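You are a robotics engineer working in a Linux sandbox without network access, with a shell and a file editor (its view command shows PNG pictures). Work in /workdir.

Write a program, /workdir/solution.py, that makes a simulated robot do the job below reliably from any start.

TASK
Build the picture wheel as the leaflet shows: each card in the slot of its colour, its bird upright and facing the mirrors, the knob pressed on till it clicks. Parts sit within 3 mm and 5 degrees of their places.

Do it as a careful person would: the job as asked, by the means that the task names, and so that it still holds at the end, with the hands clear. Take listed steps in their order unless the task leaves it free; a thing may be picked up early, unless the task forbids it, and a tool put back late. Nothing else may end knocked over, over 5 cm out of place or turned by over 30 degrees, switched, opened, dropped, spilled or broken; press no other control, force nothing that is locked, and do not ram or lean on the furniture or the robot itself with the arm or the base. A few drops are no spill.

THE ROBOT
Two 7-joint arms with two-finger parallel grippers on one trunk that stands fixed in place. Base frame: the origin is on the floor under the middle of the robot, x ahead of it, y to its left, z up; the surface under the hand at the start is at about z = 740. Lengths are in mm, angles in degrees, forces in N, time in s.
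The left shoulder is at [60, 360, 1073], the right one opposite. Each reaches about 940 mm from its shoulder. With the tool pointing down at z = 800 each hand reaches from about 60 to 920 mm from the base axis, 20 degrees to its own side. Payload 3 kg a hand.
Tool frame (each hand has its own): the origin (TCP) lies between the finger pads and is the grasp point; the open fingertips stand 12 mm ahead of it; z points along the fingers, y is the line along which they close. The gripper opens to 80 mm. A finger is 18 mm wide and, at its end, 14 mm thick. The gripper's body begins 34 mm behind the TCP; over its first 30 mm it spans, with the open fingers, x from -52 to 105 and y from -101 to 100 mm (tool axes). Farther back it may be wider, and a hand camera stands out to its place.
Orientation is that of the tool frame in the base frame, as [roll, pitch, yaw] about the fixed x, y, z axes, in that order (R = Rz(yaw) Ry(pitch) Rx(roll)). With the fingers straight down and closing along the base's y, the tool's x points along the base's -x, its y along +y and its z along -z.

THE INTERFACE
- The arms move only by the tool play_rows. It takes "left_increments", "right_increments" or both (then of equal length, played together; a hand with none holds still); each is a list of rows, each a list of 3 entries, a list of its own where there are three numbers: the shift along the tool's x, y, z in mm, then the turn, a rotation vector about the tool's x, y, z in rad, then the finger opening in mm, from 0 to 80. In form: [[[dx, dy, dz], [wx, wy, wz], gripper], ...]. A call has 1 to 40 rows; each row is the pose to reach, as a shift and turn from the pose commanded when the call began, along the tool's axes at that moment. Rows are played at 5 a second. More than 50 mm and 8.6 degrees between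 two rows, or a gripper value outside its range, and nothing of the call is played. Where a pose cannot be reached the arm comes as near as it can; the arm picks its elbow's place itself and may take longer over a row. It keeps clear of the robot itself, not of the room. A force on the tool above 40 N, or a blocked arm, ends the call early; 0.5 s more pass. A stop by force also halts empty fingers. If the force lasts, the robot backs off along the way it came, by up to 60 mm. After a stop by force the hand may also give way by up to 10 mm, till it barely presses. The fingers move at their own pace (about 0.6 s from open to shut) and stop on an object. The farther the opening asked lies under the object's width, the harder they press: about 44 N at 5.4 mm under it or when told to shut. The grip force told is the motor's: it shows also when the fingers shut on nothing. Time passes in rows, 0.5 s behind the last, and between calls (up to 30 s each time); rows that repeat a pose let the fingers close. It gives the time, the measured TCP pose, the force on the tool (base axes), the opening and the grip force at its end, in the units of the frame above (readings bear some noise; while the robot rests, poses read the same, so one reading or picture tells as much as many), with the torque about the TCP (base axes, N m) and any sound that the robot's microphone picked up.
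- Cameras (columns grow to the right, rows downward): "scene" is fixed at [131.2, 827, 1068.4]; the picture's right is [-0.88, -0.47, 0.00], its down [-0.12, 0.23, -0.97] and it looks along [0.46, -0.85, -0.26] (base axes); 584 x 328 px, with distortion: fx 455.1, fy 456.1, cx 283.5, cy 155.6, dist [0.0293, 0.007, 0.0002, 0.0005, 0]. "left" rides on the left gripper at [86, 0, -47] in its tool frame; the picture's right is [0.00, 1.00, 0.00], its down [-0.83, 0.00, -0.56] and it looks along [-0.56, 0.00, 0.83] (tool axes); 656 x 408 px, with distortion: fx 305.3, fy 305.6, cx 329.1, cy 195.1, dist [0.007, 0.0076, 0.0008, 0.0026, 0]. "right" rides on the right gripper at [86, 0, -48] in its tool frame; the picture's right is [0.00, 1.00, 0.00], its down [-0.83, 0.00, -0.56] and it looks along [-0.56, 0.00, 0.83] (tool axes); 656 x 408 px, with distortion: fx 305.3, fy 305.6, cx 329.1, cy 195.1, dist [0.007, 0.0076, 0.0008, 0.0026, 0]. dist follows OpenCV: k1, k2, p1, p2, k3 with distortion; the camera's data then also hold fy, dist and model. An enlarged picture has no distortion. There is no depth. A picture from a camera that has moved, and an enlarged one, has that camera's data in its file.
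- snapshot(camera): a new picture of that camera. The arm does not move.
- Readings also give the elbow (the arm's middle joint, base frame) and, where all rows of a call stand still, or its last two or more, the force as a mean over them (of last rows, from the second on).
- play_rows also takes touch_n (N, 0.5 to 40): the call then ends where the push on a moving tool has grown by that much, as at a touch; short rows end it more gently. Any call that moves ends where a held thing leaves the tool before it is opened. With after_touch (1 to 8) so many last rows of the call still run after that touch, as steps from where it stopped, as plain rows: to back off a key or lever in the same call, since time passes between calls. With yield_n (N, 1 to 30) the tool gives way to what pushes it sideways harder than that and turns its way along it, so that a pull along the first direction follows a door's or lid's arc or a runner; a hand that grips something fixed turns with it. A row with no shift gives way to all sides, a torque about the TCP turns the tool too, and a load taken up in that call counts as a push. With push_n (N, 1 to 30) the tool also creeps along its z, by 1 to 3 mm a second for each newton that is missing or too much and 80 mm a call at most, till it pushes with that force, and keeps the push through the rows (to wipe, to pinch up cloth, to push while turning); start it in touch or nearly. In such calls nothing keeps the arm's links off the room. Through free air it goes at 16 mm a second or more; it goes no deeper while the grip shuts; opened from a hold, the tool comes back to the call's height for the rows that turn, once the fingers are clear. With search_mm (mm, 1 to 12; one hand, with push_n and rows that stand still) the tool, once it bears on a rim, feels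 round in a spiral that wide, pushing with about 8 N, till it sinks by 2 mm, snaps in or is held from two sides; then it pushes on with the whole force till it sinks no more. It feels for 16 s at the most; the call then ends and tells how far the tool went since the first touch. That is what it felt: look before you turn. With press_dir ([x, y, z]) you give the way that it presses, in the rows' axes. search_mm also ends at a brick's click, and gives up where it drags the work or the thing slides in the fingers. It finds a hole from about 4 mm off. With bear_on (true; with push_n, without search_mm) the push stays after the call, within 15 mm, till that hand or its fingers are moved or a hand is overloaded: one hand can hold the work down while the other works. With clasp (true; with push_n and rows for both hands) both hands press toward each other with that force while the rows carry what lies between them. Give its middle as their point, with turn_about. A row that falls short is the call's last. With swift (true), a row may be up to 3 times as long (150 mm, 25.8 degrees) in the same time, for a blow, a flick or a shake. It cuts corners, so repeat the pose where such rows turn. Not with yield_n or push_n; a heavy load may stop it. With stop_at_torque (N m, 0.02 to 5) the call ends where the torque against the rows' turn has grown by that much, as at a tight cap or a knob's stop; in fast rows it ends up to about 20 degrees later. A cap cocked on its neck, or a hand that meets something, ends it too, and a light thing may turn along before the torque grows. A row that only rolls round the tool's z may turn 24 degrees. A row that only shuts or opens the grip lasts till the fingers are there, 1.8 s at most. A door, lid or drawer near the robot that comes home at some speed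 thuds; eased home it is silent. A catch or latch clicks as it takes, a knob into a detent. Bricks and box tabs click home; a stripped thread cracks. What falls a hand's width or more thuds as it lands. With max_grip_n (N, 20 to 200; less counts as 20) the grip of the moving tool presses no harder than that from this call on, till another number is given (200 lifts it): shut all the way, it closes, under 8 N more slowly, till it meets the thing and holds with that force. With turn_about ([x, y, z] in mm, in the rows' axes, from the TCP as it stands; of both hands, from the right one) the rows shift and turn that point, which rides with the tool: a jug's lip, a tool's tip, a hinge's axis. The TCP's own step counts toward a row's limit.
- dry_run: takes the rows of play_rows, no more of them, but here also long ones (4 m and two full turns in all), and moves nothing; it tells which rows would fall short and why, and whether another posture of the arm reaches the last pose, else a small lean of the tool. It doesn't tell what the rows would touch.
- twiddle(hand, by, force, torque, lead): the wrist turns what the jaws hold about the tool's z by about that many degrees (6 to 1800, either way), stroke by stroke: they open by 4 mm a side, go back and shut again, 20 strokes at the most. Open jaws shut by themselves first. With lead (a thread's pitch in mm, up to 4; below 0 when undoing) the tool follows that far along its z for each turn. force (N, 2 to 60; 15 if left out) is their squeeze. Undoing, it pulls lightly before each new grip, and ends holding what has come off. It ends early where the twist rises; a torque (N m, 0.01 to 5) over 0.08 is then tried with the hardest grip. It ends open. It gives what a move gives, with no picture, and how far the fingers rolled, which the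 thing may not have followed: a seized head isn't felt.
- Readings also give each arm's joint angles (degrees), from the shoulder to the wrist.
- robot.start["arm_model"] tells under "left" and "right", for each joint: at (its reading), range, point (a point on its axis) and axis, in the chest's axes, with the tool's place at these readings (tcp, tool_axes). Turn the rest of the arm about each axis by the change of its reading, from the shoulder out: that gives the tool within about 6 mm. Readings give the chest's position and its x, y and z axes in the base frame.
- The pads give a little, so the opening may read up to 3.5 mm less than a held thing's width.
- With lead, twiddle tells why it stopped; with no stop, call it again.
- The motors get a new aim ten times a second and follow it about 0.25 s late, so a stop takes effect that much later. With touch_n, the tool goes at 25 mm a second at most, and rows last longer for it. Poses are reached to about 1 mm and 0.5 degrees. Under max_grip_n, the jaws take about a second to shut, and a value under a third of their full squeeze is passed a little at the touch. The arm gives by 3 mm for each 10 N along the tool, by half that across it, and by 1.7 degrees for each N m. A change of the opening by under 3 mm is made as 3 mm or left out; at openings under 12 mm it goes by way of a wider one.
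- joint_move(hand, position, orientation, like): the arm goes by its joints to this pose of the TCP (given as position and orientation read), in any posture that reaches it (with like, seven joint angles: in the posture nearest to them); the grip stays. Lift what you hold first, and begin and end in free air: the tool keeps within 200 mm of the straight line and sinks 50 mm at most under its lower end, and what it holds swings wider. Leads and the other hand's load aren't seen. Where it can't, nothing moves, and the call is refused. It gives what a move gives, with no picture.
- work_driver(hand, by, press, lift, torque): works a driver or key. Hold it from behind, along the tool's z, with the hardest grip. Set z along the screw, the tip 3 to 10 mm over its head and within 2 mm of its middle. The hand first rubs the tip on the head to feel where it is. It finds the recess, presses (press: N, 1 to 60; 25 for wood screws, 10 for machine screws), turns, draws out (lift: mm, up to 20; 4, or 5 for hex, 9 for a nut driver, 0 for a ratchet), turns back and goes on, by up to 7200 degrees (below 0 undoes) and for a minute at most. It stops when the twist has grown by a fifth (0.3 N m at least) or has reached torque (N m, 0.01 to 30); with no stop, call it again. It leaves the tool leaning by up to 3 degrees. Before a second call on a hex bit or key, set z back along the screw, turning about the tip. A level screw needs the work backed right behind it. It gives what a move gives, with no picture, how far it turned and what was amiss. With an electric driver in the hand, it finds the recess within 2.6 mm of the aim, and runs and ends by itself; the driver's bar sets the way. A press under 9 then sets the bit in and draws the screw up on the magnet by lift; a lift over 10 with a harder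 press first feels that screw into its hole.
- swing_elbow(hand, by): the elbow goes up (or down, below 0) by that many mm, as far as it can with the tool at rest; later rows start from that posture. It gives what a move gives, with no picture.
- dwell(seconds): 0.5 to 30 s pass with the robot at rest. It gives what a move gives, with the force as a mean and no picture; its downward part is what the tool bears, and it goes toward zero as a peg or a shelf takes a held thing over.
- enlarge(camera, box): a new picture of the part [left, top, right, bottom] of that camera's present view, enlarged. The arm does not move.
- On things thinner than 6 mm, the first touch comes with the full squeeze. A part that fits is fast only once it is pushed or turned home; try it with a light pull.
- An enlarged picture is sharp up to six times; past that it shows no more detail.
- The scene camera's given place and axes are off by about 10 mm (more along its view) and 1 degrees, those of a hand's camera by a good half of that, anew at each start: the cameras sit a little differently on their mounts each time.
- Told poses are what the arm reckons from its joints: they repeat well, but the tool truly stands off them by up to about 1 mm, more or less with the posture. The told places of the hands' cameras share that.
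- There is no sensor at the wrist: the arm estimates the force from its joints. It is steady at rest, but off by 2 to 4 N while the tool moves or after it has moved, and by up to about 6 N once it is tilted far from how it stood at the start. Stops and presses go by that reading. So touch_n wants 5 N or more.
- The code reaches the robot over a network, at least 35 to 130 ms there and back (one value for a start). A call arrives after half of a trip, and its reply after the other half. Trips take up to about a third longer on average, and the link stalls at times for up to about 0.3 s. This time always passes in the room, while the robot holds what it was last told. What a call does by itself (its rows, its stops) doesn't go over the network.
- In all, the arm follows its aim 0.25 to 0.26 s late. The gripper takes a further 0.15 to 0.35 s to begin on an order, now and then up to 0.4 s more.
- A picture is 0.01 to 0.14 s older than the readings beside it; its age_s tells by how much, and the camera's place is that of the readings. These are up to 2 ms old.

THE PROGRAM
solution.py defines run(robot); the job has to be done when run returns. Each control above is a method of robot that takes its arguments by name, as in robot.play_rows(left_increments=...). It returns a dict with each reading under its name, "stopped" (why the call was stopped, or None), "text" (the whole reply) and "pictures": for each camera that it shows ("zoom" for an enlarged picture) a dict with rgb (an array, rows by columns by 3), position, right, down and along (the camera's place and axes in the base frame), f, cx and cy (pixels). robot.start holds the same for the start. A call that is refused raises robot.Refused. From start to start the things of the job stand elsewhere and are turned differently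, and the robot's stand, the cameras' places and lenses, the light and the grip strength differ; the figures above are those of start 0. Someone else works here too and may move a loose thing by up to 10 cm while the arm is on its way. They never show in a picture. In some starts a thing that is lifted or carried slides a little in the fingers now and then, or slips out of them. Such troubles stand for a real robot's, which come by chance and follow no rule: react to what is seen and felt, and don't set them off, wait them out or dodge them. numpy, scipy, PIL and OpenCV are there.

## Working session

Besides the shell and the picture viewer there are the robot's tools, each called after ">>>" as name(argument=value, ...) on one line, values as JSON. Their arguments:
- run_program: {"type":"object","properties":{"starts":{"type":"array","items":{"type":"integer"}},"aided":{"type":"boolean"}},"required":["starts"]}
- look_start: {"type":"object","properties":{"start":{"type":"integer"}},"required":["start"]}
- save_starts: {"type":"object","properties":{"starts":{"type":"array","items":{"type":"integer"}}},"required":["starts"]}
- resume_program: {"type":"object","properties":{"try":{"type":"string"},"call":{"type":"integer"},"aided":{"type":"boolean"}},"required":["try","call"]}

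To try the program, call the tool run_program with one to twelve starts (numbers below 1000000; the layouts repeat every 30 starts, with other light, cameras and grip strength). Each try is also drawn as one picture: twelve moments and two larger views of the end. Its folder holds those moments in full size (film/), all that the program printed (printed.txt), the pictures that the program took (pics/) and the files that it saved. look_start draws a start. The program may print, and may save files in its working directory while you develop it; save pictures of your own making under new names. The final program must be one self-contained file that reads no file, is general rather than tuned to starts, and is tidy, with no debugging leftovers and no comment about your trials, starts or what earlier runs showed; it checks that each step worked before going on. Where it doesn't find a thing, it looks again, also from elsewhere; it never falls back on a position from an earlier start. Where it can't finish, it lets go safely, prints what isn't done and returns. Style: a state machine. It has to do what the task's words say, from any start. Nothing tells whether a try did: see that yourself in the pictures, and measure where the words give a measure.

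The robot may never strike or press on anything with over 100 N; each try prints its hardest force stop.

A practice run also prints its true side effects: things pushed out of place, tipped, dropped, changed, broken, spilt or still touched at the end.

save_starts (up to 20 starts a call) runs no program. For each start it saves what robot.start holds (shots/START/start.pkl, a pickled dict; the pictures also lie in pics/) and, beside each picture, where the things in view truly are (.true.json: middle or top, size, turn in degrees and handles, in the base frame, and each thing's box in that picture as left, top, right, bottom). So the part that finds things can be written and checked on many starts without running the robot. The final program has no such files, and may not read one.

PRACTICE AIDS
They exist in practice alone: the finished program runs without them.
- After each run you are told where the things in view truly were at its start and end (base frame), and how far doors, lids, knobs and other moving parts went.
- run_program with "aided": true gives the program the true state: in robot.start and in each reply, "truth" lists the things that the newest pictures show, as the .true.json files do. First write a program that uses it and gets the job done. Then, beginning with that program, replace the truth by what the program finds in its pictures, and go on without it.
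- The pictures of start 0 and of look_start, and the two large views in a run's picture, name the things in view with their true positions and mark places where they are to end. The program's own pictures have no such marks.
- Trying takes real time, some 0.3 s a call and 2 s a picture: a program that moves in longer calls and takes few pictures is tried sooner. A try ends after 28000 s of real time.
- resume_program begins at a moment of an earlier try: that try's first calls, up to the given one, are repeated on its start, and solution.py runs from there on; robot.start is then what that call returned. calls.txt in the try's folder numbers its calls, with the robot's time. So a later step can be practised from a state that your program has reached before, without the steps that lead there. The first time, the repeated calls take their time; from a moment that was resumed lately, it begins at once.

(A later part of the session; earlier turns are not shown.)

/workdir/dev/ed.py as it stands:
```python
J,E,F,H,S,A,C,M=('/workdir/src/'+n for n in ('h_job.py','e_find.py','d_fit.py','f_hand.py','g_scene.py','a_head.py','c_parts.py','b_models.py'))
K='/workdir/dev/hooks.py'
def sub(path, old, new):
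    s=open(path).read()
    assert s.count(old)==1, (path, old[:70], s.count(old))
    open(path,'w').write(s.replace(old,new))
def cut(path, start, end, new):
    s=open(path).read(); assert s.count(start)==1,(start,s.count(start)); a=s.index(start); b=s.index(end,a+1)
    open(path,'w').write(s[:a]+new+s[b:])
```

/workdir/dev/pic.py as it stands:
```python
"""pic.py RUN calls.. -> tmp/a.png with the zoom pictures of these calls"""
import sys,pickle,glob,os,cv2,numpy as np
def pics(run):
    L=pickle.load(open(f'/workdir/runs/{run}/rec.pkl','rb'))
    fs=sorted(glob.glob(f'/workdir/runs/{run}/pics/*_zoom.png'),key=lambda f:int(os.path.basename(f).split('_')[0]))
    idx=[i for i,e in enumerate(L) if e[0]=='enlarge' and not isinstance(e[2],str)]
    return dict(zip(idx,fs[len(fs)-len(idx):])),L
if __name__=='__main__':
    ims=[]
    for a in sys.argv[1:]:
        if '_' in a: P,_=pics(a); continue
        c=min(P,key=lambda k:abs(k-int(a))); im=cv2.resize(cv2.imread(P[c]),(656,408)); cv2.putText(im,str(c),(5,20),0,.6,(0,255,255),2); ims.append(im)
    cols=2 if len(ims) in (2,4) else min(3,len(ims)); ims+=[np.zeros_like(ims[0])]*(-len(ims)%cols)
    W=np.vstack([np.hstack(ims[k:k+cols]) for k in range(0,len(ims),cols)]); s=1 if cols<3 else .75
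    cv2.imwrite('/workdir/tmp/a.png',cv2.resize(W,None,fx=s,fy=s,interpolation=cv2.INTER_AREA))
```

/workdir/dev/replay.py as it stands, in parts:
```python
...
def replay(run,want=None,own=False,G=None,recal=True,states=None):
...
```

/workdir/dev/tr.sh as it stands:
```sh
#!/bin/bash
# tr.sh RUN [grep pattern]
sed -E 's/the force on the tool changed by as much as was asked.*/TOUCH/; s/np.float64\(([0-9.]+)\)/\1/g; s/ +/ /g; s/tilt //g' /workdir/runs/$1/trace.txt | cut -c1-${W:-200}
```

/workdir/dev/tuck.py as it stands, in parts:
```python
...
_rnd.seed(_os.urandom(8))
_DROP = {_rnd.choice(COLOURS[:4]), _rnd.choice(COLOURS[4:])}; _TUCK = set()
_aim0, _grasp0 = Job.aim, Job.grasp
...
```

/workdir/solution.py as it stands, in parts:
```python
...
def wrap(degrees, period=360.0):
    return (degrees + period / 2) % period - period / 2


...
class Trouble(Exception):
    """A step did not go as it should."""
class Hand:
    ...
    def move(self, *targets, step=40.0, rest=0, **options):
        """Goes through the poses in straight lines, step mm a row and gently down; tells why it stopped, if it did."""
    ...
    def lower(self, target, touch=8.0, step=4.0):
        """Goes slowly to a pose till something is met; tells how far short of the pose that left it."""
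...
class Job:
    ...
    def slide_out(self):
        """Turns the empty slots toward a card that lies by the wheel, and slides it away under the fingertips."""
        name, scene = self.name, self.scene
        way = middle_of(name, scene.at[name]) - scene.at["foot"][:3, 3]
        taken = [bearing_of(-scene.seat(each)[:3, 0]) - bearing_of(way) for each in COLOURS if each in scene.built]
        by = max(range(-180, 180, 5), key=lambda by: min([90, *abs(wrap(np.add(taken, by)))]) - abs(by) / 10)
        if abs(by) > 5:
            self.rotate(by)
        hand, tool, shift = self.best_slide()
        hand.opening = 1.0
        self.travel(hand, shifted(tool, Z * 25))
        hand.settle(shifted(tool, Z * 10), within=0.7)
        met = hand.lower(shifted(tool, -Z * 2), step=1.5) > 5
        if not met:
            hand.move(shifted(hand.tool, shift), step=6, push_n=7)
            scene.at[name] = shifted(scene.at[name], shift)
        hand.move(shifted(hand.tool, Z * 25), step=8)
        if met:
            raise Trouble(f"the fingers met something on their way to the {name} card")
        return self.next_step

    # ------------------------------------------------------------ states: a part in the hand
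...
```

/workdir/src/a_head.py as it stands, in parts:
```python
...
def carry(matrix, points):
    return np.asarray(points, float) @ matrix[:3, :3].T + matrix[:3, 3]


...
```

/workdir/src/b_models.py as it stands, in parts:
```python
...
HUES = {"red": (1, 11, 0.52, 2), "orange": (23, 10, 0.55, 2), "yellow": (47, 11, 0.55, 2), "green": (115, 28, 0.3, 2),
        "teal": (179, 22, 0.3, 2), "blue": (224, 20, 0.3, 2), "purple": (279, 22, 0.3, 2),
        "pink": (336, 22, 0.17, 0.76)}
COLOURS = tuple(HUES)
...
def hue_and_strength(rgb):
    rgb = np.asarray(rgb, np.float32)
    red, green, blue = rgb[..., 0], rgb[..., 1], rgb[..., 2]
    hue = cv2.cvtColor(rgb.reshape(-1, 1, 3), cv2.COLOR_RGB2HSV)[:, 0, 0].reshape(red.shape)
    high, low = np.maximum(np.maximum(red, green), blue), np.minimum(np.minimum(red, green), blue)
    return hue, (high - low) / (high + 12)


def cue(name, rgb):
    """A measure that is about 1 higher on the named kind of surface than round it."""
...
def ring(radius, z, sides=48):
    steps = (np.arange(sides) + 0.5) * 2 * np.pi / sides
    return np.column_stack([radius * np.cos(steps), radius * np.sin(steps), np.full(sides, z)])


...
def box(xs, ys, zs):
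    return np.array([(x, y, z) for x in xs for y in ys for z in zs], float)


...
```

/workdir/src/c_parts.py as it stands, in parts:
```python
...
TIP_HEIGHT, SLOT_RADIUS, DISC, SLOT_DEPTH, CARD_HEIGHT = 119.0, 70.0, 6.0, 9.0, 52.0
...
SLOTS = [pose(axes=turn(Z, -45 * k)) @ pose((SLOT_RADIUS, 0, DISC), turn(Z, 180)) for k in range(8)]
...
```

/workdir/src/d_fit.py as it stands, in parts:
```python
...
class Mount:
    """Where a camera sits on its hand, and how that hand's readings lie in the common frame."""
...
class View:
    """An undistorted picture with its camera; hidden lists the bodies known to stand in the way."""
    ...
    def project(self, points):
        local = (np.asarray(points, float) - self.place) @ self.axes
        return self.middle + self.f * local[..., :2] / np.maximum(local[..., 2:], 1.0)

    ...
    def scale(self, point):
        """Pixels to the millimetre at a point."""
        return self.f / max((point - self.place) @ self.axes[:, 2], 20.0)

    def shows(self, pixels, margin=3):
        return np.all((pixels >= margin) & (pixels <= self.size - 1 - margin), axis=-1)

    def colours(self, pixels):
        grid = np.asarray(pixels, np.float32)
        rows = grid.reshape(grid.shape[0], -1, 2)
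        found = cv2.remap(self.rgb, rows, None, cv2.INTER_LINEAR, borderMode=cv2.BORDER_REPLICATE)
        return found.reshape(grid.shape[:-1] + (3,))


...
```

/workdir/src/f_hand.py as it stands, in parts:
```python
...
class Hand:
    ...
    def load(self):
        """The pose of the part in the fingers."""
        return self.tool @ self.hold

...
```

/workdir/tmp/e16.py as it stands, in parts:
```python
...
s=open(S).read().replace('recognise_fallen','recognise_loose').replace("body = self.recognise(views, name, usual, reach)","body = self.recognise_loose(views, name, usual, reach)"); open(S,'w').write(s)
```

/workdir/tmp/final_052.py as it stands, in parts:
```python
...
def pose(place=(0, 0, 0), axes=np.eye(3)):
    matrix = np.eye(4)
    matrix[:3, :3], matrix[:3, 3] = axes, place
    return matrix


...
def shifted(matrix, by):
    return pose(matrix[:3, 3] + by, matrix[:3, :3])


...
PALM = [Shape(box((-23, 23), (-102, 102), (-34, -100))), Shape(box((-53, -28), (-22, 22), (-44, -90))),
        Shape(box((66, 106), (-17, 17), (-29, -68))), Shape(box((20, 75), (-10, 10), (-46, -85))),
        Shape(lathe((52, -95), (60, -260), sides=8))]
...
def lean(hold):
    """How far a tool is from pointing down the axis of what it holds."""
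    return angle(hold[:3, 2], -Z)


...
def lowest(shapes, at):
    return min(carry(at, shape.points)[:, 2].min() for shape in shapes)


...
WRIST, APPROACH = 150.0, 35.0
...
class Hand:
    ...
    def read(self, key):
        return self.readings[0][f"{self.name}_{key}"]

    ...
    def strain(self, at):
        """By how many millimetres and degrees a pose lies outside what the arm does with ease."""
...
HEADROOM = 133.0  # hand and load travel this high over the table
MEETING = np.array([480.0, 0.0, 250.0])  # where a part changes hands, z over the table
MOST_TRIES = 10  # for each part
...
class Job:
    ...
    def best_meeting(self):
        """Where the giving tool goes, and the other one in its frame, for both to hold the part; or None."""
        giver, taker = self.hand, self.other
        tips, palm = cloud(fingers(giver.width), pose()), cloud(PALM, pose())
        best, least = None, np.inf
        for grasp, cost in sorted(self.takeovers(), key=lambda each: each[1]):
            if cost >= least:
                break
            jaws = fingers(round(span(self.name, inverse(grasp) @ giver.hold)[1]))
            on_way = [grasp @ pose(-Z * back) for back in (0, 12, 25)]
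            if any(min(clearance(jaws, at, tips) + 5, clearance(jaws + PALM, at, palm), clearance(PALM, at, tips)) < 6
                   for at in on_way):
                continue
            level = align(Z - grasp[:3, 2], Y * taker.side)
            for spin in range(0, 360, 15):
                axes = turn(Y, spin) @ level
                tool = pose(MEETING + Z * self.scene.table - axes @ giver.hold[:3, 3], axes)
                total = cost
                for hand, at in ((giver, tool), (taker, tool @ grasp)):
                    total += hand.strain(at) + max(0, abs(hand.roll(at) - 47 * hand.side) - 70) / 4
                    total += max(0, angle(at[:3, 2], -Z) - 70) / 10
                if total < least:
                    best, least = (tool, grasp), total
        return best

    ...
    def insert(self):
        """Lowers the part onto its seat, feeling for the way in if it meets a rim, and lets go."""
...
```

```bash
cd /workdir && for r in 499 491 486 502; do echo == $r; W=135 dev/tr.sh 054_start$r | awk '/INJECTED|no place/{p=1} /^\[insert/{p=0} p' | grep -E "TUCKED|slide|TROUBLE|INJECTED|no place|measure (red|orange|yellow|green|teal|blue|purple|pink)|twisted|#[0-9]+ (left|right)|took" | cut -c1-135; done
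```

```text
== 499
 INJECTED drop of red az 20
 measure red True [770.5 -11.9 740.6] ERR [ 0.1 0.9 -0.4] 90/90 dyaw -104.8 q 0.16
 TUCKED red by [-62.2 -13.9 -0. ] to [715.4 -52.9 740.6] off rim -2
 measure red True [709.7 -26.9 741.7] ERR [-0.3 -0.2 0.7] 90/90 dyaw -71.4 q 0.00
[slide_out red] #152 t=271
 slide right [734.1 -77.7 755.2] yaw -165 by [40. 0. 0.]
 measure red True [749.5 -25.6 741. ] ERR [0.5 1.1 0. ] 90/90 dyaw -83.1 q 0.00
 took right 50.9 [0.6, -0.4, -1.6] [9.7, 66.5, 22.2, 64.7, -25.8, 53.0, -158.5]
 #177 right [590.1, -506.3, 752.4] F [-1.6, -1.5, 0.4] w 50.9 stopped in row 7 (right hand): TOUCH
 measure red True [ 614.2 -516.3 740.6] ERR [ 0.7 0.6 -0.2] 90/90 dyaw 39.9 q 0.18
 TROUBLE the red is not where it was #186 q [1.0]
 measure red True [ 613.4 -516.1 741.4] ERR [0. 0.8 0.5] 90/90 dyaw 48.1 q 0.00
 took right 39.1 [-0.6, 0.1, 1.7] [-22.0, 35.0, 5.4, 123.5, -8.4, 21.6, -169.8]
 took left 2.3 [1.3, -1.8, -1.2] [73.2, -9.3, -31.5, 143.0, 104.9, 14.6, -72.0]
 INJECTED drop of teal az 0
 measure teal True [780.6 -80.9 741.6] ERR [0.6 0.1 0.6] 90/90 dyaw 84.4 q 0.16
 twisted drum -144.0
 TUCKED teal by [-68.4 -9. -0. ] to [704.7 -63. 741.7] off rim -15
 twisted drum -46.4
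 measure teal True [712.5 -89.6 741.5] ERR [-0.2 0.5 0.4] 90/90 dyaw 174.2 q 0.00
[slide_out teal] #378 t=697
 slide right [724.9 -89.4 755. ] yaw -180 by [70. 0. 0.]
 #386 right [725.4, -89.3, 755.5] F [0.9, -0.1, -0.4] w 0.0 stopped in row 9 (right hand): TOUCH
 measure teal True [782.5 -87.6 740.7] ERR [ 0.6 1.5 -0.5] 91/90 dyaw -174.5 q 0.17
 TROUBLE the teal is not where it was #396 q [1.0]
 measure teal True [767.9 -38. 741.5] ERR [-0.1 1. 0.6] 90/90 dyaw -146.1 q 0.00
 took right 50.9 [2.8, -0.6, 1.1] [19.4, 67.5, 5.4, 58.8, -6.2, 53.5, -170.7]
 #414 right [589.8, -506.1, 752.7] F [2.0, 1.4, -0.6] w 50.9 stopped in row 7 (right hand): TOUCH
 measure teal True [ 614.2 -516.4 740.4] ERR [ 0.8 0.7 -0.2] 89/90 dyaw 163.0 q 0.18
 took right 39.1 [1.7, -0.1, 3.5] [-40.6, 37.9, 21.8, 122.1, -32.8, 24.9, -152.1]
 TROUBLE the teal is not where it was #442 q [0.15]
 took left 2.3 [0.5, -1.4, -3.3] [56.4, 2.0, -14.0, 135.9, 114.9, 18.7, -78.0]
 took right 3.0 [3.1, 4.3, -0.7] [16.2, 10.6, -0.8, 141.1, 104.0, 82.5, -78.0]
 #470 left [540.1, 152.6, 986.7] F [0.7, -1.6, -1.6] w 15.2 left hand out of reach, approached as far as the arm can: row 12 (row 12: t
== 491
 INJECTED drop of yellow az -55
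 measure yellow True [592.6 -34. 740.7] ERR [ 0.6 -0.4 -0.5] 90/90 dyaw -141.9 q 0.00
 TUCKED yellow by [-48.7 74.6 -0. ] to [553.5 14.4 740.5] off rim -19
 measure yellow True [545.3 40.4 740.5] ERR [ 0.2 -0. -0.4] 90/90 dyaw -82.0 q 0.00
[slide_out yellow] #205 t=336
 twisted drum 19.0
 slide right [582. 6.9 753.9] yaw -240 by [ -0. -70. 0.]
 measure yellow True [545.9 -28.7 741.1] ERR [ 0.8 -0.2 -0. ] 90/90 dyaw -117.9 q 0.18
 took right 39.0 [0.7, -1.2, 0.5] [33.2, 37.4, -1.7, 117.7, 1.4, 25.3, -79.2]
 took left 2.3 [0.8, -1.7, -0.8] [36.0, 1.6, 6.8, 135.9, 114.4, 17.5, -78.3]
 took right 2.3 [-1.1, 0.4, -1.3] [-5.1, 11.6, 20.7, 141.6, 103.2, 79.8, -79.0]
 INJECTED drop of teal az -55
 measure teal True [599.2 -45.9 740.5] ERR [ 0. -1. -0.3] 89/90 dyaw 29.5 q 0.16
 twisted drum 84.0
 TUCKED teal by [-32.2 42.6 -0. ] to [556. 22.4 740.7] off rim -21
 measure teal True [549.6 41.4 741.1] ERR [ 0.6 -0.6 0.2] 90/90 dyaw 101.8 q 0.00
[slide_out teal] #353 t=611
 twisted drum 14.0
 slide right [581.8 -4.7 754.6] yaw -255 by [-12.2 -68.9 0. ]
 #372 right [582.0, -5.1, 754.9] F [0.8, 0.1, 1.0] w 0.0 stopped in row 9 (right hand): TOUCH
 measure teal True [558.9 -73.2 740.4] ERR [ 1.1 -0.1 -0.6] 90/90 dyaw -85.4 q 0.16
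 took right 39.0 [1.6, -0.7, 1.2] [35.6, 37.2, -3.4, 118.5, 3.3, 24.6, -82.4]
 took left 2.3 [4.8, -0.6, 2.2] [-1.0, 47.3, 16.6, 100.7, 71.5, 114.9, -119.1]
 TROUBLE the wheel is not where it was #408 q [0.96, 0.08]
== 486
 INJECTED drop of teal az -170
 measure teal True [440.2 -42.6 739.9] ERR [ 0.2 0.5 -1.2] 90/90 dyaw -115.4 q 0.15
 #255 right [423.3, -58.2, 755.5] F [0.4, 0.5, 2.5] w 0.0 stopped in row 8 (right hand): TOUCH
 #256 right [423.3, -58.2, 755.5] F [1.1, 1.6, 0.5] w 0.0 stopped in row 3 (right hand): TOUCH
 TUCKED teal by [61.2 19.2 0. ] to [512.3 -49.2 739.8] off rim -10
 measure teal True [494.8 -24.8 740.4] ERR [ 0.8 1.2 -0.6] 90/90 dyaw -94.6 q 0.16
[slide_out teal] #262 t=458
 slide right [490.5 -74.2 754. ] yaw 0 by [-39.4 -6.9 0. ]
 #267 right [490.7, -74.3, 755.5] F [0.5, -0.2, 1.7] w 0.0 stopped in row 8 (right hand): TOUCH
 measure teal True [455.9 -31. 739.8] ERR [ 1. 1. -1.2] 90/90 dyaw -94.8 q 0.17
 took right 51.1 [0.0, -1.4, 3.8] [33.3, 30.5, 3.0, 132.3, -4.5, 18.3, 17.5]
 measure teal True [ 641.7 -479.8 740.1] ERR [ 1.1 1.3 -0.9] 90/90 dyaw -119.2 q 0.00
 took right 39.1 [0.6, 1.1, 3.7] [7.1, 43.1, -18.4, 109.8, 24.7, 30.9, -8.4]
 took left 2.3 [-0.2, -2.3, -0.1] [39.4, -8.2, 1.3, 143.7, 104.9, 19.0, -69.3]
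== 502
 INJECTED drop of yellow az 25
 #181 right [725.9, 46.5, 887.5] F [-0.6, 0.8, 1.2] w 13.0 right hand out of reach, approached as far as the arm can: row 3 (row 3: the
 measure yellow True [732.5 39.4 741.9] ERR [0.1 1.6 0.9] 90/90 dyaw 90.6 q 0.21
 twisted drum 89.0
 TUCKED yellow by [-60.6 -33.4 -0. ] to [684.4 31. 741.9] off rim 1
 measure yellow True [695.7 54.4 741.4] ERR [1. 2.2 0.5] 90/90 dyaw -179.9 q 0.20
[slide_out yellow] #206 t=363
 twisted drum 29.0
 slide left [697. 57.1 754.8] yaw -165 by [40. 0. 0.]
 measure yellow True [733.8 53.1 741.2] ERR [0.9 2. 0.3] 90/90 dyaw -177.3 q 0.18
 took left 39.3 [0.7, -1.0, 3.2] [26.0, 59.9, 0.4, 73.1, -1.4, 47.1, -90.4]
 took right 2.3 [-0.2, -1.5, 2.2] [28.4, 2.0, 14.5, 135.7, 114.4, 17.1, -77.9]
 took left 2.3 [-0.4, 1.9, -0.3] [15.7, 11.4, -0.2, 140.6, 103.9, 83.1, -77.9]
 INJECTED drop of teal az 20
 measure teal True [738.6 26.2 741. ] ERR [1.2 2.6 0.1] 90/90 dyaw 26.5 q 0.00
 twisted drum 79.0
 #354 right [721.3, 72.1, 756.5] F [0.1, 0.4, 0.3] w 0.2 stopped in row 9 (right hand): TOUCH
 TUCKED teal by [-58.9 -30.7 -0. ] to [658.9 14.3 741.1] off rim -20
 measure teal True [679.2 -4.4 741.9] ERR [0.1 2.2 0.8] 90/90 dyaw -177.7 q 0.00
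[slide_out teal] #362 t=681
 twisted drum 24.0
 slide left [689.6 2.4 755.4] yaw -165 by [70. 0. 0.]
 measure teal True [749.2 -4.3 741.1] ERR [0.1 2.3 0.1] 90/90 dyaw 89.8 q 0.00
 took right 39.1 [-0.2, 0.5, 4.0] [17.1, 68.4, 19.5, 59.7, -23.0, 54.9, -99.5]
 took left 2.3 [-1.3, 1.8, -0.6] [33.8, -8.1, 7.5, 143.5, 106.6, 18.4, -70.3]
```

```bash
cd /workdir && cat > tmp/foot.py <<'E'
import pickle,sys,numpy as np
for run in sys.argv[1:]:
    L=pickle.load(open(f'runs/{run}/rec.pkl','rb')); S=pickle.load(open(f'runs/{run}/snaps.pkl','rb')); last=None
    for i,(m,kw,r) in enumerate(L):
        if not isinstance(r,dict): continue
        for t in r.get('truth') or []:
            if t['name'] in('walnut wheel foot',):
                c=np.array(t['centre'])
                if last is not None and np.linalg.norm(c-last[1])>1.5: print(run,'moved between',last[0],i,last[1],c,[s[1] for s in S if last[0]-15<=s[0]<=i])
                last=(i,c)
E
python tmp/foot.py 054_start491 054_start499; python - <<'E'
import pickle,numpy as np
L=pickle.load(open('/workdir/runs/054_start491/rec.pkl','rb'))
for i in range(383,409):
    m,kw,r=L[i]
    if isinstance(r,dict) and 'left_position' in r and m!='enlarge':
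        h='left' if 'left_increments' in kw or kw.get('hand')=='left' else 'right'
        print(i,m[:5],h[0],np.round(r[h+'_position']).astype(int),np.round(r[h+'_orientation']).astype(int),'el',np.round(r[h+'_elbow']).astype(int),np.round(r[h+'_wrist_force']).astype(int),r.get('heard') or '',str(r.get('stopped') or '')[:50])
    else: print(i,m,[ (t['centre']) for t in r.get('truth',[]) if t['name'] in ('slotted platter',)])
E
```

```text
054_start491 moved between 395 396 [501.  96. 799.] [493.  87. 808.] ['inspect_card', 'hand_over']
054_start491 moved between 397 398 [493.  86. 808.] [479.  73. 799.] ['inspect_card', 'hand_over']
054_start499 moved between 79 80 [617. -74. 799.] [615. -75. 799.] ['grasp', 'aim', 'insert']
383 play_ r [550 -56 752] [-180   -1  -68] el [ 271 -215 1275] [ 1 -1  3]  
384 play_ r [550 -56 752] [180  -1 -68] el [ 271 -215 1275] [ 2 -1  1]  
385 play_ r [550 -56 777] [180  -1 -68] el [ 261 -222 1290] [ 1  0 -1]  
386 play_ r [502 -54 940] [-180   65  -90] el [ 190 -312 1369] [-2  0  1]  
387 enlarge [[501.0, 96.0, 794.0]]
388 play_ l [505 340 976] [-180   40   90] el [ 116  387 1394] [-1  0  0]  
389 enlarge [[501.0, 96.0, 794.0]]
390 play_ r [498   4 979] [  67  -22 -131] el [ 335 -309 1241] [ 0  1 -1]  
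391 enlarge [[501.0, 96.0, 794.0]]
392 play_ l [506 341 977] [180   0  90] el [  90  378 1398] [ 0 -2  0]  
393 joint l [506 341 977] [180   0  90] el [  88  361 1398] [-2 -2  1]  
394 play_ l [552  83 945] [-46  59 180] el [ 364  358 1193] [1 0 3]  
395 enlarge [[501.0, 96.0, 794.0]]
396 play_ l [527  54 965] [-47  60 177] el [ 351  346 1221] [9 6 9]  
397 play_ l [528  53 966] [-47  60 177] el [ 352  346 1219] [15  7 14]  
398 play_ l [520  47 960] [ -41   58 -176] el [ 354  346 1214] [ 8  4 10]  
399 play_ l [523  50 961] [ -41   58 -177] el [ 356  348 1211] [ 4 -1  0]  
400 play_ l [509  33 972] [ -44   59 -180] el [ 346  341 1230] [4 0 2]  
401 play_ l [509  33 972] [ -44   59 -179] el [ 346  341 1229] [ 5 -1  2]  
402 play_ r [498   4 979] [  67  -22 -131] el [ 336 -310 1241] [-2  0 -1]  
403 play_ r [519 -21 967] [  67  -22 -131] el [ 345 -316 1225] [-2  2 -1]  
404 play_ r [576 -89 932] [  67  -22 -131] el [ 372 -344 1169] [ 0  0 -2]  
405 play_ l [571  85 921] [-180    0   81] el [ 213  285 1352] [-1 -2  0]  
406 enlarge [[479.0, 73.0, 794.0]]
407 play_ r [ 507 -153  977] [-180   40  -90] el [ 124 -347 1393] [0 1 1]  
408 enlarge [[479.0, 73.0, 794.0]]
```

```bash
cd /workdir && cat > tmp/e33.py <<'E'
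import sys; sys.path.insert(0,'/workdir/dev')
from ed import *
sub(J,'''                total = cost
                for hand, at in ((giver, tool), (taker, tool @ grasp)):
''','''                ends = (tool, tool @ pose(-Z * 4 * APPROACH), tool @ grasp, tool @ grasp @ pose(-Z * 2 * APPROACH))
                lift = max(0, self.scene.table + HEADROOM - min(lowest(PALM, at) for at in ends))
                tool, total = shifted(tool, Z * lift), cost + lift / 20
                for hand, at in ((giver, tool), (taker, tool @ grasp)):
''')
sub(J,'''# where a part changes hands, z over the table''','''# where a part changes hands; z over the table, at the least''')
E
python tmp/e33.py && python dev/build.py && cat > tmp/meet.py <<'E'
import sys,pickle,copy,glob,time
sys.path.insert(0,'/workdir/dev')
import replay,numpy as np
G=replay.load('runs/054_start491'); G['_LIVE']=False; globals().update({k:v for k,v in G.items() if not k.startswith('__')})
O={'__name__':'old'}; exec(open('tmp/final_052.py').read(),O)
n_same=0
for RUN in sorted(glob.glob('runs/04[5-9]_*')+glob.glob('runs/05*')):
    try: S=pickle.load(open(f'{RUN}/snaps.pkl','rb'))
    except FileNotFoundError: continue
    H=[s for s in S if s[1]=='hand_over']
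    if not H: continue
    L=pickle.load(open(f'{RUN}/rec.pkl','rb'))
    class R:
        start=L[0][2]; clock=0
    for n,_,snap in H:
        j=G['_restore'](R(),copy.deepcopy(snap)); j.left.readings[0]=[e[2] for e in L[:n+1] if isinstance(e[2],dict) and 'left_position' in e[2] and e[0]!='enlarge'][-1]
        a,b=O['Job'].best_meeting(j),j.best_meeting()
        if a is None or b is None: print(RUN,n,a is None,b is None); continue
        low=lambda m:min(lowest(PALM,t) for t in (m[0],m[0]@pose(-Z*130),m[0]@m[1],m[0]@m[1]@pose(-Z*70)))-j.scene.table
        if np.allclose(a[0],b[0]) and np.allclose(a[1],b[1]): n_same+=1; continue
        print(RUN[5:],n,j.name,'low %.0f -> %.0f'%(low(a),low(b)),'z %.0f'%b[0][2,3],'lean %.0f %.0f -> %.0f %.0f'%(lean(a[0]),lean(a[0]@a[1]),lean(b[0]),lean(b[0]@b[1])),'strain %.0f %.0f'%(j.hand.strain(b[0]),j.other.strain(b[0]@b[1])))
print('unchanged',n_same)
E
python tmp/meet.py
```

```text
2160 lines
050_start414 330 purple low 45 -> 139 z 989 lean 111 111 -> 91 91 strain 0 0
050_start420 413 knob low 123 -> 134 z 1000 lean 96 96 -> 96 96 strain 0 0
051_start450 396 knob low 124 -> 134 z 999 lean 96 96 -> 96 96 strain 0 0
051_start480 378 knob low 124 -> 134 z 1000 lean 96 96 -> 96 96 strain 0 0
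054_start491 389 teal low 44 -> 142 z 990 lean 111 111 -> 91 91 strain 0 0
unchanged 43
```

```bash
cd /workdir && cat > tmp/foot.py <<'E'
import pickle,sys,glob,numpy as np
n=0
for d in sorted(sum([glob.glob(f'runs/{p}_start*') for p in sys.argv[1:]],[])):
    try: L=pickle.load(open(f'{d}/rec.pkl','rb')); S=pickle.load(open(f'{d}/snaps.pkl','rb'))
    except FileNotFoundError: continue
    last=None; n+=1
    for i,(m,kw,r) in enumerate(L):
        if not isinstance(r,dict): continue
        for t in r.get('truth') or []:
            if t['name']=='walnut wheel foot':
                c=np.array(t['centre'])
                if last is not None and np.linalg.norm(c-last[1])>3.5:
                    s=[s for s in S if s[0]<i][-1]; print(d[5:],last[0],i,c-last[1],s[1],s[2]['job']['name'])
                last=(i,c)
print(n,'runs')
E
python tmp/foot.py '04[1-9]' '05[0-9]' | head -50
```

```text
054_start491 395 396 [-8. -9.  9.] hand_over teal
054_start491 397 398 [-14. -13.  -9.] hand_over teal
55 runs
```

```bash
cd /workdir && cat > tmp/e34.py <<'E'
import sys; sys.path.insert(0,'/workdir/dev')
from ed import *
sub(J,'''        met = hand.lower(shifted(tool, -Z * 2), step=1.5) > 5
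        if not met:
            hand.move(shifted(hand.tool, shift), step=6, push_n=7)
            scene.at[name] = shifted(scene.at[name], shift)
        hand.move(shifted(hand.tool, Z * 25), step=8)
        if met:
            raise Trouble(f"the fingers met something on their way to the {name} card")
        return self.next_step
''','''        if hand.lower(shifted(tool, -Z * 2), step=1.5) > 5:
            hand.move(shifted(tool, Z * 25), step=8)
            raise Trouble(f"the fingers met something on their way to the {name} card")
        hand.move(shifted(hand.tool, shift), step=6, push_n=7)
        hand.move(shifted(hand.tool, Z * 25), step=8)
        scene.at[name] = shifted(scene.at[name], shift)
        return self.next_step
''')
sub(J,'''        by = max(range(-180, 180, 5), key=lambda by: min([90, *abs(wrap(np.add(taken, by)))]) - abs(by) / 10)
''','''        by = max(range(-180, 180, 5), key=lambda each: min([90, *abs(wrap(np.add(taken, each)))]) - abs(each) / 10)
''')
E
python tmp/e34.py && python dev/build.py final && awk 'length>120' solution.py | wc -l && cp solution.py tmp/final_055.py && sed -i 's/_DROP = {_rnd.choice(COLOURS\[:4\]), _rnd.choice(COLOURS\[4:\])}/_DROP = {_rnd.choice(COLOURS[:5]), _rnd.choice(COLOURS[6:])}/' dev/tuck.py && python dev/build.py dev/tuck.py
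```

```text
2045 lines
0
2195 lines
```

>>> run_program(starts=[521,513,527], aided=true)

```text
start 521: the program ran to its end; ended at 1061 s after 594 calls; force stops 0; side effects: none; picture: runs/055_start521/film.png
truly, at the start (base frame, mm): walnut wheel foot middle [501.0, 96.0, 799.0], turned -97.0 degrees; brass bearing middle [458.0, 369.0, 753.0], turned 31.0 degrees; slotted platter middle [625.0, 334.0, 762.0], turned -42.0 degrees; mirror drum middle [693.0, -132.0, 779.0], turned 45.0 degrees; red bird card middle [556.0, -198.0, 774.0], turned -94.0 degrees; orange bird card middle [482.0, -246.0, 774.0], turned -94.0 degrees; yellow bird card middle [548.0, -306.0, 774.0], turned -94.0 degrees; green bird card middle [490.0, -139.0, 774.0], turned -94.0 degrees; teal bird card middle [478.0, -300.0, 774.0], turned -94.0 degrees; blue bird card middle [552.0, -252.0, 774.0], turned -94.0 degrees; purple bird card middle [486.0, -193.0, 774.0], turned -94.0 degrees; pink bird card middle [560.0, -144.0, 774.0], turned -94.0 degrees; ball knob middle [623.0, -277.0, 759.0], turned -113.0 degrees; bird card board middle [579.0, -227.0, 748.0], turned -94.0 degrees; platter board middle [590.0, 332.0, 750.0], turned -87.0 degrees
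truly, at the end (base frame, mm): walnut wheel foot middle [501.0, 96.0, 799.0], turned -97.0 degrees; brass bearing middle [501.0, 96.0, 775.0], turned 68.0 degrees; slotted platter middle [502.0, 96.0, 794.0], turned -158.0 degrees; mirror drum middle [501.0, 96.0, 817.0], turned -157.0 degrees; red bird card middle [527.0, 31.0, 812.0], turned -158.0 degrees; orange bird card middle [473.0, 32.0, 812.0], turned 157.0 degrees; yellow bird card middle [436.0, 70.0, 812.0], turned 111.0 degrees; green bird card middle [438.0, 124.0, 812.0], turned 67.0 degrees; teal bird card middle [475.0, 161.0, 812.0], turned 22.0 degrees; blue bird card middle [529.0, 160.0, 812.0], turned -23.0 degrees; purple bird card middle [567.0, 122.0, 812.0], turned -68.0 degrees; pink bird card middle [566.0, 68.0, 812.0], turned -113.0 degrees; ball knob middle [501.0, 96.0, 861.0], turned -167.0 degrees; platter board middle [590.0, 332.0, 750.0], turned -87.0 degrees; bird card board middle [579.0, -227.0, 748.0], turned -94.0 degrees
green: injected drop
purple: injected drop
purple: the purple does not lie in the fingers as it should
purple: the purple is not in its place on the wheel
The picture wheel is built.
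calls 595 clock 1060.7 cpu 66

start 513: the program ran to its end; ended at 1230 s after 682 calls; force stops 0; side effects: none; picture: runs/055_start513/film.png
truly, at the start (base frame, mm): walnut wheel foot middle [485.0, 90.0, 799.0], turned -63.0 degrees; brass bearing middle [485.0, 319.0, 753.0], turned -91.0 degrees; slotted platter middle [620.0, 316.0, 762.0], turned -46.0 degrees; mirror drum middle [651.0, -201.0, 779.0], turned -151.0 degrees; red bird card middle [562.0, -189.0, 774.0], turned -89.0 degrees; orange bird card middle [493.0, -245.0, 774.0], turned -89.0 degrees; yellow bird card middle [564.0, -297.0, 774.0], turned -89.0 degrees; green bird card middle [491.0, -137.0, 774.0], turned -89.0 degrees; teal bird card middle [494.0, -299.0, 774.0], turned -89.0 degrees; blue bird card middle [563.0, -243.0, 774.0], turned -89.0 degrees; purple bird card middle [492.0, -191.0, 774.0], turned -89.0 degrees; pink bird card middle [561.0, -135.0, 774.0], turned -89.0 degrees; ball knob middle [705.0, -382.0, 751.0], turned -104.0 degrees; bird card board middle [587.0, -216.0, 748.0], turned -89.0 degrees; platter board middle [585.0, 317.0, 750.0], turned -91.0 degrees; picture wheel leaflet middle [884.0, 89.0, 873.0], turned -99.0 degrees
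truly, at the end (base frame, mm): walnut wheel foot middle [484.0, 90.0, 799.0], turned -63.0 degrees; brass bearing middle [484.0, 90.0, 775.0], turned -53.0 degrees; slotted platter middle [484.0, 90.0, 794.0], turned -22.0 degrees; mirror drum middle [484.0, 89.0, 817.0], turned -112.0 degrees; red bird card middle [511.0, 154.0, 812.0], turned -22.0 degrees; orange bird card middle [547.0, 115.0, 812.0], turned -67.0 degrees; yellow bird card middle [656.0, 87.0, 741.0], turned -153.0 degrees; green bird card middle [490.0, -137.0, 774.0], turned -89.0 degrees; teal bird card middle [493.0, -299.0, 774.0], turned -89.0 degrees; blue bird card middle [562.0, -243.0, 774.0], turned -89.0 degrees; purple bird card middle [491.0, -191.0, 774.0], turned -89.0 degrees; pink bird card middle [560.0, -135.0, 774.0], turned -89.0 degrees; ball knob middle [705.0, -382.0, 751.0], turned -104.0 degrees; platter board middle [585.0, 317.0, 750.0], turned -91.0 degrees; bird card board middle [587.0, -216.0, 748.0], turned -89.0 degrees
drum: the drum is not where it was
yellow: injected drop
yellow: the yellow is nowhere to be seen
yellow: the yellow is nowhere to be seen
yellow: the yellow is nowhere to be seen
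yellow: the yellow is nowhere to be seen
yellow: the yellow is nowhere to be seen
yellow: the yellow is nowhere to be seen
yellow: the yellow is nowhere to be seen
yellow: the yellow is nowhere to be seen
yellow: the yellow is nowhere to be seen
Not done: yellow, green, teal, blue, purple, pink, knob
calls 683 clock 1229.6 cpu 444

start 527: the program ran to its end; ended at 218 s after 129 calls; force stops 0; side effects: none; picture: runs/055_start527/film.png
truly, at the start (base frame, mm): walnut wheel foot middle [514.0, -75.0, 799.0], turned -170.0 degrees; brass bearing middle [412.0, 233.0, 753.0], turned -72.0 degrees; slotted platter middle [575.0, 242.0, 762.0], turned -47.0 degrees; mirror drum middle [650.0, -353.0, 779.0], turned 90.0 degrees; red bird card middle [517.0, -295.0, 774.0], turned -95.0 degrees; orange bird card middle [442.0, -343.0, 774.0], turned -95.0 degrees; yellow bird card middle [507.0, -402.0, 774.0], turned -95.0 degrees; green bird card middle [452.0, -235.0, 774.0], turned -95.0 degrees; teal bird card middle [438.0, -396.0, 774.0], turned -95.0 degrees; blue bird card middle [512.0, -349.0, 774.0], turned -95.0 degrees; purple bird card middle [447.0, -289.0, 774.0], turned -95.0 degrees; pink bird card middle [521.0, -241.0, 774.0], turned -95.0 degrees; ball knob middle [573.0, -375.0, 759.0], turned 78.0 degrees; bird card board middle [539.0, -324.0, 748.0], turned -95.0 degrees; platter board middle [540.0, 243.0, 750.0], turned -92.0 degrees; picture wheel leaflet middle [854.0, -65.0, 873.0], turned -91.0 degrees
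truly, at the end (base frame, mm): walnut wheel foot middle [514.0, -75.0, 799.0], turned -170.0 degrees; brass bearing middle [502.0, 61.0, 753.0], turned -2.0 degrees; slotted platter middle [575.0, 242.0, 762.0], turned -47.0 degrees; mirror drum middle [650.0, -353.0, 779.0], turned 90.0 degrees; red bird card middle [517.0, -295.0, 774.0], turned -95.0 degrees; orange bird card middle [442.0, -343.0, 774.0], turned -95.0 degrees; yellow bird card middle [507.0, -402.0, 774.0], turned -95.0 degrees; green bird card middle [452.0, -235.0, 774.0], turned -95.0 degrees; teal bird card middle [438.0, -396.0, 774.0], turned -95.0 degrees; blue bird card middle [512.0, -349.0, 774.0], turned -95.0 degrees; purple bird card middle [447.0, -289.0, 774.0], turned -95.0 degrees; pink bird card middle [521.0, -241.0, 774.0], turned -95.0 degrees; ball knob middle [573.0, -375.0, 759.0], turned 78.0 degrees; bird card board middle [539.0, -324.0, 748.0], turned -95.0 degrees; platter board middle [540.0, 243.0, 750.0], turned -92.0 degrees
bearing: the bearing slipped out of the fingers
bearing: the bearing is not in its place on the wheel
bearing: there is no way to take the bearing
bearing: there is no way to take the bearing
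bearing: there is no way to take the bearing
bearing: there is no way to take the bearing
bearing: there is no way to take the bearing
bearing: there is no way to take the bearing
bearing: there is no way to take the bearing
bearing: there is no way to take the bearing
Not done: bearing, platter, drum, red, orange, yellow, green, teal, blue, purple, pink, knob
calls 130 clock 217.9 cpu 11
```

```bash
cd /workdir && W=150 dev/tr.sh 055_start527 | sed -n '/grasp bearing/,$p' | head -24; echo; W=150 dev/tr.sh 055_start513 | sed -n '/INJECTED/,$p' | head -22; python - <<'E'
import pickle
L=pickle.load(open('/workdir/runs/055_start513/rec.pkl','rb'))
print([(i,e[1]['camera'][0],[int(x) for x in t['box']] if 'box' in t else '') for i,e in enumerate(L[:260]) if i>160 and e[0]=='enlarge' for t in e[2].get('truth',[]) if t['name'].startswith('yellow')][:14])
E
```

```text
[grasp bearing] #40 t=73
 grasp at left [412.2 233.5 761.9] yaw -100 lean 1 cost 0
 lower left -0.1 F [0.8, -0.1, -0.3]
 took left 25.4 [0.2, 0.0, 0.1] [27.8, 18.6, -4.4, 157.0, 13.8, 5.2, -90.3]
[aim bearing] #48 t=86
 #49 left [499.6, -33.2, 886.4] F [2.0, 0.1, -1.0] w 0.0 heard: thud | stopped in row 14 (left hand): the held thing left the tool; the commanded pose
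 TROUBLE the bearing slipped out of the fingers #49 q [0.97]
[recover bearing] #49 t=90
[check bearing] #51 t=92
 at seat bearing q 0.24 off [-1.9 1. -2.8] lean 1.1 yaw 0.2 ERR [ 10.3 -134.4 19. ] 1/90 
 TROUBLE the bearing is not in its place on the wheel #55 q [0.17]
[recover bearing] #55 t=99
[locate bearing] #55 t=99
 measure bearing False [499.7 -33. 747.9] q 0.00
 measure bearing False [501.1 61.1 742.3] q 0.22
 measure bearing False [496.4 52.5 738.9] q 0.16
 measure bearing False [651.2 466.9 751.8] q 0.30
 measure bearing True [502.2 61.5 753.2] ERR [0.2 0.5 0.2] 90/90 q 0.97
[grasp bearing] #81 t=142
 TROUBLE there is no way to take the bearing #83 q [0.97]
[recover bearing] #83 t=144
[locate bearing] #83 t=144
 measure bearing True [502.3 61.6 753.2] ERR [0.3 0.6 0.2] 90/90 q 0.96
[grasp bearing] #87 t=151

 INJECTED drop of yellow az 5
[recover yellow] #206 t=345
[locate yellow] #208 t=347
 measure yellow False [647. 104.9 747.6] q 0.00
 measure yellow False [613.2 115. 760.4] q 0.00
 measure yellow False [643.3 109.6 739.1] q 0.00
 measure yellow False [646.9 109.9 735.5] q 0.00
 measure yellow False [673.1 55.2 736.1] q 0.00
 elbow right [19.6, 18.3, -34.6, 94.3, 10.7, 71.0, -56.8] -> [-10.4, 15.4, 0.0, 94.5, 0.2, 70.3, -50.7]
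 measure yellow False [ 460.3 -246. 747.6] q 0.17
 measure yellow False [ 522.9 -295.7 747.6] q 0.00
 TROUBLE the yellow is nowhere to be seen #278 q [0.0]
[recover yellow] #278 t=475
[locate yellow] #278 t=475
 measure yellow False [ 496. -136.2 747.2] q 0.00
 measure yellow False [ 493.4 -138.9 747.5] q 0.00
 measure yellow False [ 583.3 -238. 747.6] q 0.00
 measure yellow False [ 582.1 -191.9 747.6] q 0.00
 TROUBLE the yellow is nowhere to be seen #330 q [0.0]
[recover yellow] #330 t=571
[locate yellow] #330 t=571
 measure yellow False [488.8 80. 832.5] q 0.00
[(161, 'r', ''), (163, 'r', ''), (170, 'r', ''), (171, 'l', ''), (180, 'r', ''), (181, 'l', ''), (183, 'r', ''), (187, 'r', ''), (189, 'r', ''), (200, 'l', ''), (210, 'r', ''), (212, 'r', ''), (214, 'r', ''), (215, 'r', '')]
```

```bash
cd /workdir && python dev/pic.py 055_start513 210 212 214 218 222 055_start527 81
```

```text
(no output)
```

View /workdir/tmp/a.png

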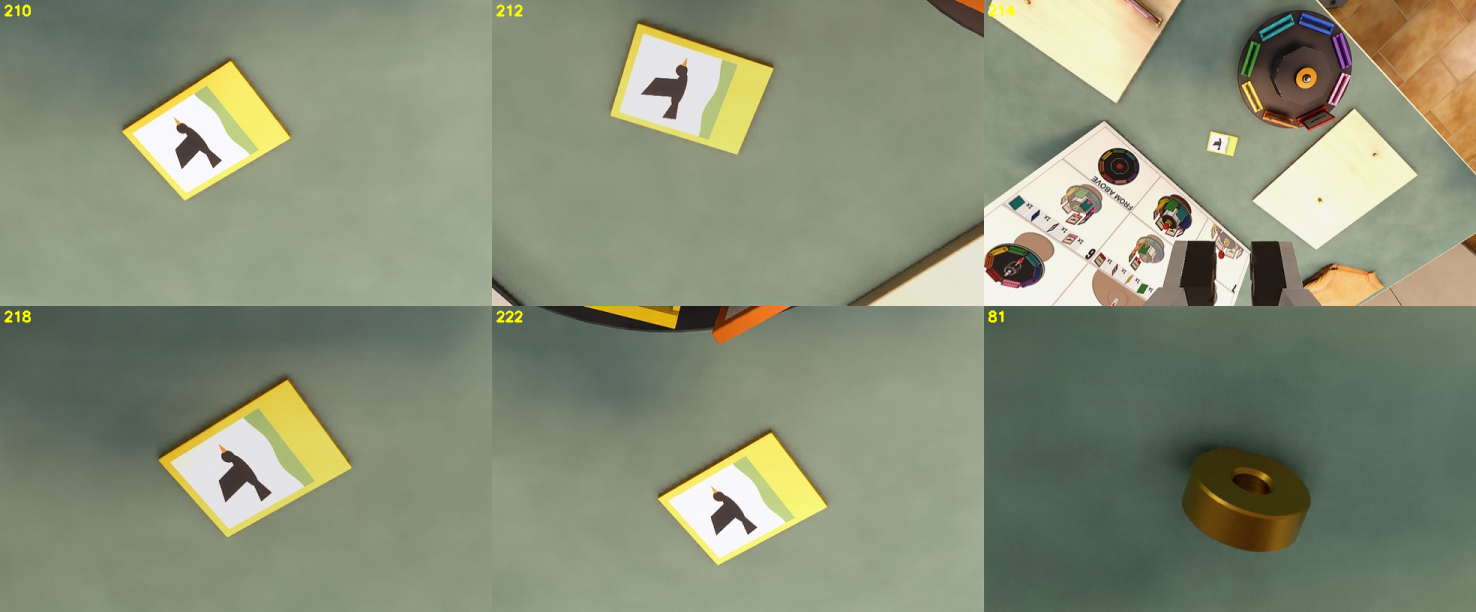

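```bash
cd /workdir && cat > tmp/hue.py <<'E'
"""colours of upward faces: flat cards and slot tops, from recorded aided runs"""
import sys,pickle,glob,os,cv2,numpy as np
G={'__name__':'x'}; exec(open('/workdir/tmp/final_055.py').read(),G); globals().update({k:v for k,v in G.items() if not k.startswith('__')})
sys.path.insert(0,'/workdir/dev'); import pic
out=[]
for d in sorted(glob.glob('/workdir/runs/0[345]*_start*')):
    if not os.path.exists(d+'/snaps.pkl'): continue
    try: P,L=pic.pics(os.path.basename(d))
    except Exception: continue
    S=pickle.load(open(d+'/snaps.pkl','rb')); nflat=0; nslot=0
    for i,f in P.items():
        sn=[s for s in S if s[0]<i]
        if not sn or 'left_position' not in L[i][2]: continue
        _,state,snap=sn[-1]; h=L[i][1]['camera']; p=L[i][2]['pictures']['zoom']
        m=Mount.__new__(Mount); vars(m).update(snap['hands'][h][1])
        flat=[t for t in L[i][2].get('truth') or [] if 'bird card' in t['name'] and 'board' not in t['name'] and t['centre'][2]<752 and abs(t['tilt']-90)<8 and t['name'].split()[0]==snap['job']['name']]
        slot=state=='locate' and snap['job']['name']=='platter' and 'platter' in [s for s in S if s[0]>=i][0][2]['scene']['at'] if [s for s in S if s[0]>=i] else False
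        if not (flat and nflat<6 and state=='locate') and not (slot and nslot<2): continue
        v=View(dict(p,rgb=cv2.imread(f)[...,::-1]),L[i][2][h+'_position'],m)
        if v.scale(np.array(flat[0]['centre']) if flat else [s for s in S if s[0]>=i][0][2]['scene']['at']['platter'][:3,3])<1.8: continue
        if flat:
            c=np.array(flat[0]['centre']); pts=np.vstack([c+ring(r,1.5,60) for r in (16,18,20,22,24)]); px=v.project(pts)
            if not v.shows(px).all(): continue
            rgb=v.colours(px); hue,st=hue_and_strength(rgb); name=flat[0]['name'].split()[0]
            keep=(np.abs(wrap(hue-HUES[name][0]))<35)&(st>np.percentile(st,85)-0.05)
            if keep.sum()>8: out.append(('flat',d[-12:],name,np.median(rgb[keep],axis=0))); nflat+=1
        else:
            at=[s for s in S if s[0]>=i][0][2]['scene']['at']['platter']; nslot+=1
            for k,name in enumerate(COLOURS):
                px=v.project(carry(at@SLOTS[k],box((-4.7,4.7),np.linspace(-18,18,9),(SLOT_DEPTH,))))
                if v.shows(px).all(): out.append(('slot',d[-12:],name,np.median(v.colours(px),axis=0)))
pickle.dump(out,open('/workdir/tmp/hue.pkl','wb'))
for kind in ('flat','slot'):
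  for name in COLOURS:
    R=np.array([o[3] for o in out if o[0]==kind and o[2]==name],np.float32)
    if not len(R): continue
    hue,st=hue_and_strength(R); c=cue(name,R); hue=HUES[name][0]+wrap(hue-HUES[name][0])
    print(kind,name,len(R),'hue',np.percentile(hue,[0,5,50,95,100]).round(),'str',np.percentile(st,[0,5,50,100]).round(2),'cue<.4: %.2f'%np.mean(c<.4),'worst',R[np.argmin(c+st/9)].round())
E
python tmp/hue.py
```

```text
(no output)
```

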